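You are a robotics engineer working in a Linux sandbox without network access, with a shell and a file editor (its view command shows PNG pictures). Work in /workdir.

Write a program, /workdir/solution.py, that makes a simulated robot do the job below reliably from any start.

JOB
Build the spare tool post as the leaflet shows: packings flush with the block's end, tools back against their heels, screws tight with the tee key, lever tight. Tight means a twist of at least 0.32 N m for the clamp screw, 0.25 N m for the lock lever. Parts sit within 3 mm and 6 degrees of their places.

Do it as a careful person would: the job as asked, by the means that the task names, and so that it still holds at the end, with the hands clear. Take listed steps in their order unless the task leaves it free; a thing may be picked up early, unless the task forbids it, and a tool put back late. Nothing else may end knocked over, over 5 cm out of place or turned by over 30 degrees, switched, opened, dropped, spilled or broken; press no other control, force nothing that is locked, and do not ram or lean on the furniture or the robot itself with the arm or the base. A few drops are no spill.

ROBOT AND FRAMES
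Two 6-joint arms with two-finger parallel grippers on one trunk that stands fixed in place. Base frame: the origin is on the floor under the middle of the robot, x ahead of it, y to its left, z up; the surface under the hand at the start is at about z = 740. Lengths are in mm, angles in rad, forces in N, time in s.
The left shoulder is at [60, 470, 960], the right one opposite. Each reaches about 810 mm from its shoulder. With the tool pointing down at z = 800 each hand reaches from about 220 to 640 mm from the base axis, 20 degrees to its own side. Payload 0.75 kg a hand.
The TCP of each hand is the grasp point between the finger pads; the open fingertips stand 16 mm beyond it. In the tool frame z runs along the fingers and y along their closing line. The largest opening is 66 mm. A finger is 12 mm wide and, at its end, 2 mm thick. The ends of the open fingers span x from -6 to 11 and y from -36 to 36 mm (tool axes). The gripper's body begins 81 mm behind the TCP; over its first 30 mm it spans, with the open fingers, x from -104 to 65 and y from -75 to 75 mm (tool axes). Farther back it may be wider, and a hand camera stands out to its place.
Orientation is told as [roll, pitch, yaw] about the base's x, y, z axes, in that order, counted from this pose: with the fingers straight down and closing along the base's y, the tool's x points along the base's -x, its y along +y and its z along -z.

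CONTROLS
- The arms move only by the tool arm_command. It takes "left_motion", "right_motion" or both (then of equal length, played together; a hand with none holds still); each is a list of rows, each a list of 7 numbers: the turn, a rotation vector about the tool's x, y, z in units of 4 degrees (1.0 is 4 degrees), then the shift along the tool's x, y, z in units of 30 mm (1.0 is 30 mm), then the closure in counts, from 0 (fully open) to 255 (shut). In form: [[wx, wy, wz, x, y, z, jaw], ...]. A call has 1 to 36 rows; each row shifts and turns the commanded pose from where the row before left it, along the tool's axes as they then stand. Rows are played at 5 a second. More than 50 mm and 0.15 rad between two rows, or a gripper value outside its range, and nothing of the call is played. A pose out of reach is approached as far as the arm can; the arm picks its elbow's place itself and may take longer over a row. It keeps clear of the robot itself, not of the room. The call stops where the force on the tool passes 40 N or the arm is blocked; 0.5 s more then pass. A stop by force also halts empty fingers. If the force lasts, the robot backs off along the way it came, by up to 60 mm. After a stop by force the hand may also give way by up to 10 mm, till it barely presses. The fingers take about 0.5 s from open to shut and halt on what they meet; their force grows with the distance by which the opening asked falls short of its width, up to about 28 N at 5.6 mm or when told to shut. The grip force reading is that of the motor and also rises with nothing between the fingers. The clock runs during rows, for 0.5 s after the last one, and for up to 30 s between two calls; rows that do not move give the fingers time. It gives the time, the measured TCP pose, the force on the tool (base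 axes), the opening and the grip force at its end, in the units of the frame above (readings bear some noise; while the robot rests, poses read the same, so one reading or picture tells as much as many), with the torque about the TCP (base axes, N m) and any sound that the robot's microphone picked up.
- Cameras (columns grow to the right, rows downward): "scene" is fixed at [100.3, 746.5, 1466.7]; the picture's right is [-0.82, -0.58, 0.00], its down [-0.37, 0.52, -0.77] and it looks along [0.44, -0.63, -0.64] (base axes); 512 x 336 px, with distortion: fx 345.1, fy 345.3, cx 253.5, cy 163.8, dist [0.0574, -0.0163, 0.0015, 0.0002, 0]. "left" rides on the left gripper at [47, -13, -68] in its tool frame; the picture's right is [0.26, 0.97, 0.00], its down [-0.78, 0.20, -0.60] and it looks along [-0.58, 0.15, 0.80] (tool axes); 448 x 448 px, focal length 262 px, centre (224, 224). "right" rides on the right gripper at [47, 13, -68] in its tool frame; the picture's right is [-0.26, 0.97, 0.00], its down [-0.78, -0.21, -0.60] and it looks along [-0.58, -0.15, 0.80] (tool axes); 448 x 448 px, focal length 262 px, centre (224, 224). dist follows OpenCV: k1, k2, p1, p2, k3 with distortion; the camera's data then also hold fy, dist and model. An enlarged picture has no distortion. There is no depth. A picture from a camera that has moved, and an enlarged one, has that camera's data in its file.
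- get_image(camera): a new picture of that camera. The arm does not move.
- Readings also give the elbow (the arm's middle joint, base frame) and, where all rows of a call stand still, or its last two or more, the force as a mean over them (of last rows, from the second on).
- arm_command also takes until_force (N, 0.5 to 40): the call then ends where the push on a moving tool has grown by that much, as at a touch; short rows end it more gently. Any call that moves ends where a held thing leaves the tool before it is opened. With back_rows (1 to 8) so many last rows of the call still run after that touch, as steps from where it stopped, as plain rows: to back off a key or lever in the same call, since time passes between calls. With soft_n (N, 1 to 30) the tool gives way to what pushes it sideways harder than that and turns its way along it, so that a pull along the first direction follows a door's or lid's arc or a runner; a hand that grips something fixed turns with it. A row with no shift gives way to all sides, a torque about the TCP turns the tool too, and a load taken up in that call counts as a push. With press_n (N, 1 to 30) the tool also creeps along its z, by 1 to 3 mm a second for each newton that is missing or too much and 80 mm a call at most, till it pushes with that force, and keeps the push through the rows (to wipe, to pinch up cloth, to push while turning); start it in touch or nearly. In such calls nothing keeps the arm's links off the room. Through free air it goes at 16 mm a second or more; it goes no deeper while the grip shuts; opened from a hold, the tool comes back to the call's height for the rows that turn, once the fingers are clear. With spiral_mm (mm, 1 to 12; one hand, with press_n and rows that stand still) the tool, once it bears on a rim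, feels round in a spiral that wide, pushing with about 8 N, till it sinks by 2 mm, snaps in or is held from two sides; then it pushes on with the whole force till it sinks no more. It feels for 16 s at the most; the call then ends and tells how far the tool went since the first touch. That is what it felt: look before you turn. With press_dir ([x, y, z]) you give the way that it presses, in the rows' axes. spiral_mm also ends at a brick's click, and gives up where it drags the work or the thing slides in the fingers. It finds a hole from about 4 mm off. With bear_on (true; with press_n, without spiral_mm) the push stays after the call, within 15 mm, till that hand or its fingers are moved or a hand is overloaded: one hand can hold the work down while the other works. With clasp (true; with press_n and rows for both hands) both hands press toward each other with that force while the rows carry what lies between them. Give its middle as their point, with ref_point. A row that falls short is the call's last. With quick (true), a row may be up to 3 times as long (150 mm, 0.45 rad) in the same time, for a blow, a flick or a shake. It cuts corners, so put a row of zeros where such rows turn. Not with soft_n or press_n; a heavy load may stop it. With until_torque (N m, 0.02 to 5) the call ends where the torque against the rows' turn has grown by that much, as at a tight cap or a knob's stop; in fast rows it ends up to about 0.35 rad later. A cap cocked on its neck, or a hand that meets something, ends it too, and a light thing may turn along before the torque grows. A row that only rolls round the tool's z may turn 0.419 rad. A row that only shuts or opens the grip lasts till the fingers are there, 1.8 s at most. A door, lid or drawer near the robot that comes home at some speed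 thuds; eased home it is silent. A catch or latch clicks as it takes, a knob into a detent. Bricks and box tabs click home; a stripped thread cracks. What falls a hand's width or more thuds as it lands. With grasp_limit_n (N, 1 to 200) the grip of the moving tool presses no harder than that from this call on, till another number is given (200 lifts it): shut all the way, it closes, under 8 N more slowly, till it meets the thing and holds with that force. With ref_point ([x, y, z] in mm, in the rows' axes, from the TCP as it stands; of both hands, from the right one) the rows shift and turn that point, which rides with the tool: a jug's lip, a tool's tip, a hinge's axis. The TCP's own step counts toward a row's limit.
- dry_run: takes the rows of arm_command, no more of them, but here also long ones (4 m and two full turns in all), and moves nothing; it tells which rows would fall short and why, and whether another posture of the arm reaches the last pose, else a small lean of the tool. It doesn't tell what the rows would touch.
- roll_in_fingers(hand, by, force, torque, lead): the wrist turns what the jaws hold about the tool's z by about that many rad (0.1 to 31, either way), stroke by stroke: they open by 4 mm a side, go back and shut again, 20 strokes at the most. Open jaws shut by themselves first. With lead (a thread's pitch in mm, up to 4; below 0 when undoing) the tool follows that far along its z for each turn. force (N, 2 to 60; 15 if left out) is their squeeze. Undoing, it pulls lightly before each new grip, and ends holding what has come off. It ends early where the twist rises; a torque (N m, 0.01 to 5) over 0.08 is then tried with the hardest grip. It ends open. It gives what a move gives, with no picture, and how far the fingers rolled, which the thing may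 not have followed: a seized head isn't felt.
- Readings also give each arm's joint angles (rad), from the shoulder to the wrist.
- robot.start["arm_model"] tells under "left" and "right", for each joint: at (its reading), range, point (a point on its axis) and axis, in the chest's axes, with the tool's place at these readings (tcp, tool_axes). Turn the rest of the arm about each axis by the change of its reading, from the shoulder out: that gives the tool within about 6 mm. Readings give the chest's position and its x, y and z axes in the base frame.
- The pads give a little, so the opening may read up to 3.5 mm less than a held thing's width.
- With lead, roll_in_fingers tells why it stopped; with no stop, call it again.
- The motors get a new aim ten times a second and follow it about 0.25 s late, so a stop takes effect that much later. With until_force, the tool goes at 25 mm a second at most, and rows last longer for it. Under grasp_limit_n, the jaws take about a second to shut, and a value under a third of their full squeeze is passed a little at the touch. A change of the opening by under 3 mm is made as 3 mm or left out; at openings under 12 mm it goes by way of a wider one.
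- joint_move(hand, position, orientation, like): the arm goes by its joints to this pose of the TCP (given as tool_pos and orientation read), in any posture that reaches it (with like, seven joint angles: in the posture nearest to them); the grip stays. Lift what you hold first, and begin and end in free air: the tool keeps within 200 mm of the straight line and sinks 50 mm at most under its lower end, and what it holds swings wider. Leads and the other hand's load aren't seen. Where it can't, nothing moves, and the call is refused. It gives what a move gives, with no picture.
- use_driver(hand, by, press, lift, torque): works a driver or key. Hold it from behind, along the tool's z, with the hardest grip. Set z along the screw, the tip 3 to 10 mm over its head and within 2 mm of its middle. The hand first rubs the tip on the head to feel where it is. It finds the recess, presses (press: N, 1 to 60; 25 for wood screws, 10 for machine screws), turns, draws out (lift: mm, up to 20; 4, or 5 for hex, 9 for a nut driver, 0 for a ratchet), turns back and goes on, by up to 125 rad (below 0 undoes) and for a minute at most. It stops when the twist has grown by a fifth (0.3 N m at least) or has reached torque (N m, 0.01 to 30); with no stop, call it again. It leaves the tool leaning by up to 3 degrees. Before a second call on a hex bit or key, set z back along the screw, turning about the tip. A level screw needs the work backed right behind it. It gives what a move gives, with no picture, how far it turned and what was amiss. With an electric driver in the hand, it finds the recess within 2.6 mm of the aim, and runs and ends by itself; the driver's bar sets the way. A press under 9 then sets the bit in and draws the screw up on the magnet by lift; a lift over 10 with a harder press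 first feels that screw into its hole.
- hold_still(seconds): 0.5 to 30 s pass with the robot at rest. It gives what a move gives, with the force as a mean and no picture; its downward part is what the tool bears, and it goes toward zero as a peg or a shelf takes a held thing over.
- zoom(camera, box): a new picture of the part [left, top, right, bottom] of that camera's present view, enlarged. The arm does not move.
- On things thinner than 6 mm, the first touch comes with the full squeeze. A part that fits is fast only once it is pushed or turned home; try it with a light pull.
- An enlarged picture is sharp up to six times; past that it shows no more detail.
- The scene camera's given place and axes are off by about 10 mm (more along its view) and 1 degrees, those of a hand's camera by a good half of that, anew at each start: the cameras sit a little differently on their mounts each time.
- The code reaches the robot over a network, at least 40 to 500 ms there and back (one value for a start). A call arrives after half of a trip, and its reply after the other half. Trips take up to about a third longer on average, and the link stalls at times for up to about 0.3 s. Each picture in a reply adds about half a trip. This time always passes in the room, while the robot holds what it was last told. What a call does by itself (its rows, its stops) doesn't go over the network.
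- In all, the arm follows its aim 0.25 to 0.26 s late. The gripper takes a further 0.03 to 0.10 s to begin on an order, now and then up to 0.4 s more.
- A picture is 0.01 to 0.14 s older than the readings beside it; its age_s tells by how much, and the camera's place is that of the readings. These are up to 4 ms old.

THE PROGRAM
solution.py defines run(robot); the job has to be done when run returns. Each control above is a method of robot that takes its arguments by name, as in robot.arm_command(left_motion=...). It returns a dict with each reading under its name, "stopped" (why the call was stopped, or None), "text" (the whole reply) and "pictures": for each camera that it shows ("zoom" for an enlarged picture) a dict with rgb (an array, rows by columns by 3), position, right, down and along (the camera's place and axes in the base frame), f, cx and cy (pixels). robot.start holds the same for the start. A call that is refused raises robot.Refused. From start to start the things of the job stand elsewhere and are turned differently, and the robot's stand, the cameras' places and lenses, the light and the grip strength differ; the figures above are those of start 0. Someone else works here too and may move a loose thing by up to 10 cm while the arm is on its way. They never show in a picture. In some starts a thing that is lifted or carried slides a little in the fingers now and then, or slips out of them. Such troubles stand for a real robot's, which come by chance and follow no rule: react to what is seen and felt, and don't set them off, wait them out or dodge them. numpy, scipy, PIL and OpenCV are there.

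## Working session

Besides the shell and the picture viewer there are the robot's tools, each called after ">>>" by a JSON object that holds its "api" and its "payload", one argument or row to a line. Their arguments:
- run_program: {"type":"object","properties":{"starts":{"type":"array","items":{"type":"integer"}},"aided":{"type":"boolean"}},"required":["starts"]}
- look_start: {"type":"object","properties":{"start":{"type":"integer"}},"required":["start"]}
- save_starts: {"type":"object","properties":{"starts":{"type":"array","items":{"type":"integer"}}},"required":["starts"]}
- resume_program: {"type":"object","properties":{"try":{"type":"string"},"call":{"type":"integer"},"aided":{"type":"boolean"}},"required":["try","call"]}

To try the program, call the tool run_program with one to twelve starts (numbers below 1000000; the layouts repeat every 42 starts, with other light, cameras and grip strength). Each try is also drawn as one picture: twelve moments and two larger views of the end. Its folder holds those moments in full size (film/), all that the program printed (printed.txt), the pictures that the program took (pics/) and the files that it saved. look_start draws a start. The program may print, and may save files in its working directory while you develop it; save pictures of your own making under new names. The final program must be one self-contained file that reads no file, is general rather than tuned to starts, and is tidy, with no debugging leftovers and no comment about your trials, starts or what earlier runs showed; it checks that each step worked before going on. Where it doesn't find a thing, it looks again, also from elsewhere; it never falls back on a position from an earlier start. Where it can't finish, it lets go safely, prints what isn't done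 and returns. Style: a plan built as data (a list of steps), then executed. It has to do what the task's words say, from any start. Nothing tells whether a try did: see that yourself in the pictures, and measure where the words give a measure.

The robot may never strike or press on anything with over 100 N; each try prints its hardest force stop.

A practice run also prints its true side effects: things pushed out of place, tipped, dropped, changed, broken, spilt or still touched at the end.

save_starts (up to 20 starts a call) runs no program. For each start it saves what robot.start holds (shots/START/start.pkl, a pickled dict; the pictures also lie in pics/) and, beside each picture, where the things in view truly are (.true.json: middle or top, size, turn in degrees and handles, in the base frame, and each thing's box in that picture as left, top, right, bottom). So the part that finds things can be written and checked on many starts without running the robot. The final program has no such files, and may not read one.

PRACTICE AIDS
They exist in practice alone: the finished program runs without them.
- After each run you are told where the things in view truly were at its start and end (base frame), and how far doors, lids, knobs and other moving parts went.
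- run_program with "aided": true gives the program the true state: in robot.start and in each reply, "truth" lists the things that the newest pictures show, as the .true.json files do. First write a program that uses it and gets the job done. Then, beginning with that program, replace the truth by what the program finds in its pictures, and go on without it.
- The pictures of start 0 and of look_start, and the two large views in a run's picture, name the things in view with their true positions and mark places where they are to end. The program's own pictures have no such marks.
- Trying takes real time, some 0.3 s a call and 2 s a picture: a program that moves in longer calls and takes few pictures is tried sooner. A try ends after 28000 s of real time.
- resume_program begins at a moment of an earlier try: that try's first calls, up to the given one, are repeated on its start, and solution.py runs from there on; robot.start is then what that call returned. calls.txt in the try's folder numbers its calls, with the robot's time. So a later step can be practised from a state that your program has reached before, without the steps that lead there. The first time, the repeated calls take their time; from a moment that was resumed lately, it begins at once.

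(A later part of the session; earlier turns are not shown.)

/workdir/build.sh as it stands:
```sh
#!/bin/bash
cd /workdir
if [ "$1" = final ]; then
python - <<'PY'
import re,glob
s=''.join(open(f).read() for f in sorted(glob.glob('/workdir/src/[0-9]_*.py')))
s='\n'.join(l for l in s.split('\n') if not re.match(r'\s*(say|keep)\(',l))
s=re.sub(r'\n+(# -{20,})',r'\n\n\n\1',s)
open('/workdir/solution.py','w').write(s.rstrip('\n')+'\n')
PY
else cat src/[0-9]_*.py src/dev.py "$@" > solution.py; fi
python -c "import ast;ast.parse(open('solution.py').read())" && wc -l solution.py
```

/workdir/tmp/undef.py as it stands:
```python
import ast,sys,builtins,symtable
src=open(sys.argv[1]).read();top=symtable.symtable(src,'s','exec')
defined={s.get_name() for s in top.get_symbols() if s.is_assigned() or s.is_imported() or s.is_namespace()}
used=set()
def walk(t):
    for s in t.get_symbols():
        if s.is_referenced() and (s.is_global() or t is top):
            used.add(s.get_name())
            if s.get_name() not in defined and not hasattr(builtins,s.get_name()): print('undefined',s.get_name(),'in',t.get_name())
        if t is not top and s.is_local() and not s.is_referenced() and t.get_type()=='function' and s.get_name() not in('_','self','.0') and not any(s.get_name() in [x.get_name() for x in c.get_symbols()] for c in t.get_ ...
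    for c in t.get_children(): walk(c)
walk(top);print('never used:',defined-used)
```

```bash
cd /workdir; for s in 222 210; do W=200 ./L 079_start$s | sed -n '/put the ring on/,$p' | grep -v " step \| look \| inspect \| lined pack\| lined tool" | cut -c1-200; done
```

```text
 118 256s ##### put the ring on
 134 294s take ring left skew 0 moved (rot [-0.01 0.05 1.53] mm [0.21 0.26 0.88]) opening 52.8 of 54 tilt 37 score 0.81
 141 314s lined ring [-1.28 -0.28 -1.74] [-1.58 2.14 -8.1] left [0.34 -0.18 -0.31]
 142 317s entry [0.59 0.27 -2.19] [1.2, -2.6, -1.1]
 143 319s entry [0.59 0.93 0.43] [-1.8, 3.0, -3.3]
 150 329s lined ring [0.65 0.59 -0.19] [-0.22 0.95 -2.] left [-0.11 -0.22 -0.21]
 151 332s entry [-1.11 1.95 -5.67] [2.4, -1.5, -0.3]
 152 334s entry [0.67 -0.03 0.06] [-2.9, 2.9, -2.7]
 155 336s seated (rot [2.41 9.03 0.78] mm [-0.25 -0.07 12.88]) [-11.6, 10.7, 5.2]
 161 350s released (rot [0.58 8.51 1.81] mm [-0.78 0.36 13.11]) ([560.0, 30.0, 811.0], -114.0, 9)
 164 358s hole [559.4 31.6 806.7 | -3.5 8.0 -28.1]
 175 384s take ring left skew 0 moved (rot [1.12 0.24 2.94] mm [0.11 0.07 0.55]) opening 53.0 of 54 tilt 68 score 0.71
 182 405s lined ring [0.45 0.53 -0.93] [-0.34 -0.39 -8.32] left [0.3 -0.18 0.]
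 183 407s entry [0.55 -1.56 2.2] [-1.9, 0.8, -1.2]
 184 409s entry [-0.76 -1.47 -0.85] [-1.6, 1.2, -1.9]
 192 421s lined ring [0.08 0.1 0.1] [0.39 0.08 -2.45] left [-0.03 -0.22 -0.71]
 193 424s entry [-1.63 0.68 -7.96] [3.5, -1.8, -0.4]
 194 428s entry [-0.33 -0.04 -1.4] [1.1, -0.8, -2.4]
 195 430s entry [-0.42 0.06 -0.01] [1.4, -2.6, -2.0]
 198 432s seated (rot [-0.8 0.16 -1.24] mm [0.8 -0.47 0.74]) [0.1, -0.9, -2.2]
 203 439s released (rot [0. -0.48 -0.75] mm [0.39 -0.57 0.28]) ([560.0, 29.0, 798.0], -91.0, 0)
 203 439s ##### put the block on
 215 469s take block left skew 0 moved (rot [1.21 0.46 0.19] mm [-0.29 1.23 0.69]) opening 55.9 of 56 tilt 60 score 0.75
 223 492s lined block [-0.39 0.35 -0.23] [0.53 -1.71 -6.19] left [0.03 -0.13 -0.12]
 224 494s entry [1.73 -0.34 2.92] [4.2, -4.8, -6.5]
 225 496s entry [1.36 -1.46 2.24] [-3.4, 5.9, -8.1]
 231 504s lined block [-0.29 -1.52 -0.33] [0.49 -0.35 0.54] left [-0.47 0.36 -0.33]
 232 506s entry [-0.9 2.4 -10.42] [0.3, 1.7, -4.7]
 233 511s entry [1.83 1.17 0.61] [3.7, -6.3, -8.1]
 234 513s entry [1.18 1.02 -2.96] [0.9, -3.2, -6.2]
 237 515s seated (rot [-0.39 -1.38 -0.83] mm [0.36 0.3 1.57]) [0.5, -0.3, -5.1]
 241 520s released (rot [0.18 -0.17 -0.52] mm [0.28 0.1 0.9]) ([560.0, 30.0, 823.0], 90.0, 0)
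 241 520s ##### put packing 2 in
 253 552s take packing left skew 0 moved (rot [0.14 -0.32 -0.11] mm [0.18 -0. -0.]) opening 11.2 of 12 tilt 22 score 0.79
 260 569s set_down [528.0 199.4 740.0 | 0.0 0.0 180.0]
 276 609s take packing left skew 0 moved (rot [-0.43 -0.49 -0.05] mm [-0.03 0.12 0.58]) opening 10.9 of 12 tilt 46 score 0.88
 300 646s inside (rot [0.04 0.15 -0.27] mm [-0.4 -0.75 -0.01])
 309 668s off packing 1 [16.55 0.21 0.65] (90.0, 0, [[-4.0, -21.0]])
 309 668s off packing 1 [16.55 0.21 0.65] (90.0, 0, [[-4.0, -21.0]])
 320 693s off packing 1 [-0.56 -0.56 1.63] (90.0, 0, [[13.0, -21.0]])
 320 693s ##### put tool 2 in
 325 708s off packing 1 [-0.2 -0.45 1.8] (90.0, 0, [[13.0, -21.0]])
 336 730s take tool left skew 0 moved (rot [-0.3 -0.33 -0.08] mm [1.04 0.24 -0.1]) opening 11.2 of 12 tilt 23 score 0.85
 342 745s set_down [424.3 183.6 740.0 | 0.0 0.0 -150.0]
   TB put_in_slot,slide_in,fetch,take,close_on Trouble: the tool is not where it was
 356 779s off packing 1 [-0.17 -0.44 1.78] (90.0, 0, [[13.0, -21.0]])
 372 809s take tool left skew 0 moved (rot [0.14 -0.06 -0.02] mm [0.88 0.3 1.28]) opening 11.4 of 12 tilt 52 score 0.74
 414 873s off packing 1 [-0.26 0.57 0.14] (90.0, 0, [[13.0, -21.0], [-10.0, -24.0]])
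 414 873s inside (rot [-0.62 0.88 1.35] mm [-0.37 -0.34 0.42])
 426 899s off tool 1 [0. 1.52 -1.38] (90.0, 0, [[13.0, -21.0], [-3.0, -23.0]])
 426 899s off packing 1 [-1.03 -0.02 1.34] (90.0, 0, [[13.0, -21.0], [-3.0, -23.0]])
 426 899s off tool 1 [0. 1.52 -1.38] (90.0, 0, [[13.0, -21.0], [-3.0, -23.0]])
 439 928s off tool 1 [0.25 -0.31 -1.16] (90.0, 0, [[13.0, -21.0], [-3.0, -21.0]])
 439 928s off packing 1 [-1.24 -0.51 0.17] (90.0, 0, [[13.0, -21.0], [-3.0, -21.0]])
 439 928s poke tool left [1. 0.01 -0.01] 2.6 [500.7 6.9 837.9 | -139.1 48.6 -145.9]
 448 947s poked (rot [0.28 0.45 0.23] mm [0.1 0.49 -0.62]) [-1.1, 2.5, 0.4]
 449 951s ##### check slot 2
 454 964s off tool 1 [0. 1.39 -5.67] (90.0, 0, [[13.0, -21.0], [-3.0, -23.0]])
 454 964s off packing 1 [-0.79 -0.15 0.86] (90.0, 0, [[13.0, -21.0], [-3.0, -23.0]])
 454 964s off tool 1 [0. 1.39 -5.67] (90.0, 0, [[13.0, -21.0], [-3.0, -23.0]])
 469 997s off tool 1 [0. 0.66 0.29] (90.0, 0, [[14.0, -21.0], [-2.0, -22.0]])
 469 997s off packing 1 [-1.92 -0.44 1.91] (90.0, 0, [[14.0, -21.0], [-2.0, -22.0]])
 469 997s off packing 1 [-1.92 -0.44 1.91] (90.0, 0, [[14.0, -21.0], [-2.0, -22.0]])
 469 997s poke packing right [-1. -0. -0.] 1.9 [623.6 7.6 838.5 | -180.0 60.0 -120.0]
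 475 1013s poked (rot [0.07 -0.09 0.28] mm [-0.45 -0.07 0.44]) [-6.6, -3.6, -0.2]
 479 1018s off tool 1 [0.23 0.73 0.4] (90.0, 0, [[13.0, -21.0], [-3.0, -22.0]])
 479 1018s off packing 1 [-1.05 -0.22 2.15] (90.0, 0, [[13.0, -21.0], [-3.0, -22.0]])
 479 1018s real 721 cpu 87
 105 230s ##### put the ring on
 121 271s take ring left skew 0 moved (rot [-0.14 0.33 0.76] mm [-0.59 1.28 0.12]) opening 52.9 of 54 tilt 37 score 0.78
 128 293s set_down [525.3 499.4 740.0 | 0.0 0.0 -30.0]
 140 320s take ring left skew 0 moved (rot [-0.24 -0.3 -0.59] mm [-0.3 1.97 -0.06]) opening 52.9 of 54 tilt 45 score 0.77
 151 347s lined ring [-0.77 -0.31 0.56] [-0.45 1.53 -10.17] left [-0.69 0.11 -1.5]
 152 349s entry [-0.29 -0.29 -1.42] [-3.4, 4.2, -3.4]
 153 351s entry [0.91 0.55 0.19] [-0.8, 1.9, -2.8]
 162 365s lined ring [-0.56 1.72 -0.54] [-1.22 1.67 -3.34] left [-0.37 0.77 -0.98]
 163 368s entry [-1.38 1.96 -6.65] [1.8, 1.5, -2.2]
 164 372s entry [-0.04 1.35 -3.23] [3.4, -3.1, -2.0]
 165 375s entry [0.42 -0.52 -1.36] [-2.3, 3.1, -3.0]
 168 377s seated (rot [-0.81 9.22 -0.1] mm [-0.29 -0.8 13.98]) [-9.4, 7.3, 9.6]
 175 394s released (rot [0.89 8.37 1.8] mm [-0.73 0.2 12.89]) ([560.0, 30.0, 811.0], 126.0, 9)
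 178 402s hole [554.5 31.6 806.6 | -5.9 -6.2 -143.2]
 186 426s take ring left skew 0 moved (rot [-0.55 0.48 -0.15] mm [-0.25 1.2 0.55]) opening 52.9 of 54 tilt 45 score 0.79
 192 441s set_down [525.3 499.4 740.0 | 0.0 0.0 -30.0]
 204 469s take ring left skew 0 moved (rot [-0.1 -0.37 0.17] mm [-0.7 -0.31 -0.54]) opening 52.9 of 54 tilt 45 score 0.81
 211 488s lined ring [-0.4 -0.29 -0.49] [-1.9 1.1 -8.77] left [-0.01 -0.2 -0.06]
 212 491s entry [0.65 0.39 -2.13] [-1.7, 1.7, -2.3]
 213 493s entry [-1.35 0.34 -4.53] [2.4, -2.8, -1.7]
 222 506s lined ring [0.3 0.62 -1.37] [-1.37 2.63 -6.14] left [-0.59 0.39 -0.84]
 223 508s entry [-1.25 2.26 -10.73] [4.2, -5.1, 0.1]
 224 513s entry [-0.47 1.15 -3.68] [-1.3, 2.2, -2.3]
 225 515s entry [-0.35 0.91 -1.08] [2.1, -3.1, -3.4]
 229 521s seated (rot [1.41 10.03 -0.04] mm [-0.26 -0.17 13.2]) [-8.3, 5.5, 7.1]
 235 534s released (rot [0.9 9.45 -1.03] mm [-0.47 0.2 13.06]) ([560.0, 30.0, 811.0], 125.0, 9)
 239 545s hole [554.6 31.6 806.6 | -5.9 -6.4 -143.9]
 253 579s take ring left skew 0 moved (rot [-0.59 0.31 -0.7] mm [-0.63 1.11 0.55]) opening 52.9 of 54 tilt 46 score 0.81
 259 594s set_down [525.3 499.4 740.0 | 0.0 0.0 -30.0]
 273 624s take ring left skew 0 moved (rot [0.28 -0.63 0.04] mm [-1.06 -0.26 -0.29]) opening 52.9 of 54 tilt 45 score 0.80
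 283 648s lined ring [-0.49 -0.74 -0.37] [-0.97 0.67 -13.4] left [0.22 0.28 -0.35]
 284 651s entry [0.25 0.63 -0.21] [-0.6, -0.6, -2.0]
 285 653s entry [-0.08 0.7 -1.62] [2.9, -2.7, -0.5]
 290 659s lined ring [-0.71 1.6 0.53] [-1.34 0.4 0.84] left [0.04 0.17 0.13]
 291 662s entry [-1.58 2.04 -6.88] [1.3, -1.9, -0.8]
 292 666s entry [-0.55 1.36 -1.5] [0.3, 1.4, -2.3]
 293 668s entry [0.45 0.48 0.17] [-2.4, 3.4, -2.1]
 297 673s seated (rot [1.58 10.08 1.85] mm [-0.4 -0.09 13.16]) [-11.1, 10.1, 5.3]
 303 687s released (rot [0.65 8.69 0.51] mm [-0.81 0.45 12.93]) ([560.0, 30.0, 810.0], 124.0, 9)
   TB put_on_stud Trouble: the ring is not on its seat
 315 718s hole [554.4 31.6 806.7 | -5.5 -6.8 -144.9]
 324 744s take ring left skew 0 moved (rot [-0.41 0.35 -0.46] mm [-0.54 1.1 0.19]) opening 52.9 of 54 tilt 46 score 0.83
 330 759s set_down [525.3 499.4 740.0 | 0.0 0.0 -30.0]
 346 792s take ring left skew 0 moved (rot [0.35 -0.38 0.07] mm [-1.34 -0.52 -0.27]) opening 53.2 of 54 tilt 45 score 0.81
 354 813s lined ring [-0.1 -0.37 -0.1] [-1.38 3.28 -12.94] left [0.48 -0.18 0.21]
 358 817s lined ring [-0.95 0.11 -0.52] [0.51 -0.35 -0.19] left [-0.59 0.07 -0.46]
 359 820s entry [-0.45 0.71 -2.44] [-5.6, 6.6, -2.5]
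 360 822s entry [0.27 -0.5 -0.81] [-2.0, 1.6, -3.2]
 369 835s lined ring [1.19 1.47 -1.04] [-0.68 1.05 -1.73] left [-0.01 -0.52 -0.1]
 370 838s entry [-1.14 1.82 -6.79] [3.0, -1.3, -2.6]
 371 842s entry [-0.23 0.71 -1.5] [5.4, -6.3, -2.4]
 372 844s entry [-0.09 -0.28 -0.06] [2.2, -2.1, -2.0]
 375 847s seated (rot [1.86 9.17 -0.39] mm [-0.18 -0.09 13.17]) [-4.2, 4.0, 6.5]
 382 864s released (rot [0.85 8.39 3.27] mm [-0.45 0.66 12.6]) ([560.0, 30.0, 811.0], 125.0, 9)
 385 872s hole [554.4 31.5 806.7 | -5.8 -6.7 -144.1]
 395 899s take ring left skew 0 moved (rot [-0.54 0.35 -0.55] mm [-0.44 1.35 0.19]) opening 52.9 of 54 tilt 46 score 0.82
 401 915s set_down [525.3 499.4 740.0 | 0.0 0.0 -30.0]
 412 938s take ring left skew 0 moved (rot [0.05 -1.31 1.] mm [0.43 0.31 -0.49]) opening 53.2 of 54 tilt 37 score 0.83
 418 951s lined ring [0.61 -0.84 1.86] [0.12 -0.33 -4.85] left [0.41 0.17 -0.45]
 419 954s entry [-0.04 -1.13 -1.65] [-0.4, -0.3, -1.4]
 420 956s entry [-0.16 -0.39 0.8] [1.5, -2.2, -2.2]
 429 969s lined ring [-1.11 0.4 -0.22] [-0.72 -0.09 -4.4] left [-0.34 -0.31 0.3]
 430 972s entry [-1.44 1.84 -7.13] [0.5, -0.4, -2.3]
 431 976s entry [-0.07 1.05 -3.54] [-3.4, 4.0, -4.0]
 432 978s entry [0.54 0.42 1.03] [1.1, -2.4, -3.5]
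 436 982s seated (rot [4.36 8.53 -1.59] mm [-0.69 -0.31 13.79]) [-9.4, 8.4, 5.9]
 442 996s released (rot [2.48 8.55 0.9] mm [-1.33 -0.5 13.58]) ([560.0, 30.0, 811.0], 128.0, 9)
 445 1002s hole [554.6 31.6 806.8 | -6.7 -5.3 -142.8]
 456 1030s take ring left skew 0 moved (rot [-0.4 0.4 0.87] mm [-0.63 1.33 0.09]) opening 52.9 of 54 tilt 45 score 0.81
 462 1046s set_down [525.3 499.4 740.0 | 0.0 0.0 -30.0]
 473 1071s take ring left skew 0 moved (rot [0.33 -0.4 0.03] mm [-1.39 -0.34 -0.07]) opening 52.9 of 54 tilt 45 score 0.81
 481 1086s lined ring [-0.64 -0.38 0.96] [-1.33 -1.91 -6.36] left [0.09 -0.01 0.44]
 482 1088s entry [-0.65 -1.25 -0.57] [1.5, -1.5, -2.1]
 483 1090s entry [0.81 -0.43 2.1] [2.7, -2.1, -2.7]
 488 1097s lined ring [0.78 0.32 0.15] [-0.39 2.16 -3.37] left [0.45 0.39 0.03]
 489 1100s entry [-1.16 1.83 -7.74] [4.4, -2.4, -2.9]
 490 1104s entry [0.06 0.83 -4.12] [-2.5, 3.8, -3.3]
 491 1107s entry [0.6 -0.19 -1.1] [-1.2, 1.8, -1.3]
 494 1109s seated (rot [2.09 9.01 -0.15] mm [-0.14 -0.03 13.27]) [-11.1, 10.3, 8.3]
 501 1126s released (rot [0.77 7.88 -0.78] mm [0.53 0.11 11.75]) ([560.0, 30.0, 811.0], 128.0, 9)
   TB put_on_stud Trouble: the ring is not on its seat
 513 1156s hole [554.6 31.5 806.8 | -5.8 -6.0 -140.8]
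 522 1180s take ring left skew 0 moved (rot [-0.58 0.77 -0.49] mm [-0.2 1.34 0.26]) opening 52.9 of 54 tilt 46 score 0.72
 529 1201s set_down [525.3 499.4 740.0 | 0.0 0.0 0.0]
 542 1228s take ring left skew 0 moved (rot [0.21 -0.4 -0.1] mm [-0.86 -0.32 0.09]) opening 53.2 of 54 tilt 37 score 0.80
 549 1248s lined ring [-0.53 -0.06 -0.8] [-1.27 0.52 -7.67] left [-0.28 0.23 0.1]
 550 1250s entry [0.2 -0.8 -0.32] [-5.6, 3.7, -2.9]
 551 1252s entry [0.94 -0.83 2.2] [-1.5, 0.5, -2.3]
 560 1268s lined ring [-1.21 0.7 -0.53] [-0.2 -1.13 -1.37] left [0.08 -0.43 0.83]
 561 1270s entry [-2.13 0.04 -4.92] [-2.2, 1.5, -1.7]
 562 1272s entry [-0.53 -0.6 -0.32] [2.3, -1.7, -2.1]
 565 1275s seated (rot [5.93 6.2 -0.16] mm [-0.08 0.29 14.07]) [-6.7, 7.4, 6.3]
 571 1289s released (rot [0.45 8.54 0.13] mm [-0.33 0.76 13.47]) ([560.0, 30.0, 811.0], 128.0, 8)
 575 1303s hole [555.0 32.2 806.8 | -5.4 -5.7 -141.0]
 585 1329s take ring left skew 0 moved (rot [-0.42 0.52 -0.73] mm [0.15 1.13 0.49]) opening 52.9 of 54 tilt 46 score 0.74
 592 1349s set_down [525.3 499.4 740.0 | 0.0 0.0 0.0]
 604 1376s take ring left skew 0 moved (rot [0.09 -0.73 0.15] mm [-1.03 -0.38 -1.32]) opening 53.2 of 54 tilt 37 score 0.80
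 615 1402s lined ring [-0. -0.32 -1.62] [-1.52 -1.34 -9.34] left [-0.05 -0.09 -0.78]
 616 1404s entry [0.52 -1.8 2.29] [-0.9, 0.9, -1.6]
 617 1406s entry [-0.63 -0.84 1.56] [1.7, -0.7, -2.8]
 623 1417s lined ring [-0.45 0.86 -0.53] [-1.09 -0.56 -2.01] left [0.31 -0. 0.41]
 624 1420s entry [-2.13 0.37 -4.41] [0.4, -0.5, -2.5]
 625 1422s entry [-0.77 -1.39 2.11] [2.4, -2.6, -3.0]
 628 1424s seated (rot [4.39 5.07 -0.17] mm [0.36 0.15 14.13]) [-14.9, 12.3, 8.1]
 635 1442s released (rot [0.59 8.14 -0.42] mm [-0.31 0.74 13.4]) ([560.0, 30.0, 811.0], 128.0, 8)
 638 1450s hole [555.0 32.0 806.9 | -5.8 -5.9 -141.1]
 647 1474s take ring left skew 0 moved (rot [-0.36 0.21 -0.94] mm [0.05 1.42 0.35]) opening 52.9 of 54 tilt 46 score 0.74
 654 1494s set_down [525.3 499.4 740.0 | 0.0 0.0 0.0]
 657 1502s CAP Traceback (most recent call last):
 657 1502s real 1064 cpu 102
```

```bash
cd /workdir && ./build.sh final && python tmp/undef.py solution.py | grep -v ^unused; awk 'length>130' solution.py | wc -l; grep -n "say(\|keep(" solution.py | head -3; cp solution.py final_v3.py; rm -rf src_v3; cp -r src src_v3
```

```text
2727 solution.py
never used: {'seen', 'run', 'put_in_screw', 'tighten'}
0
```

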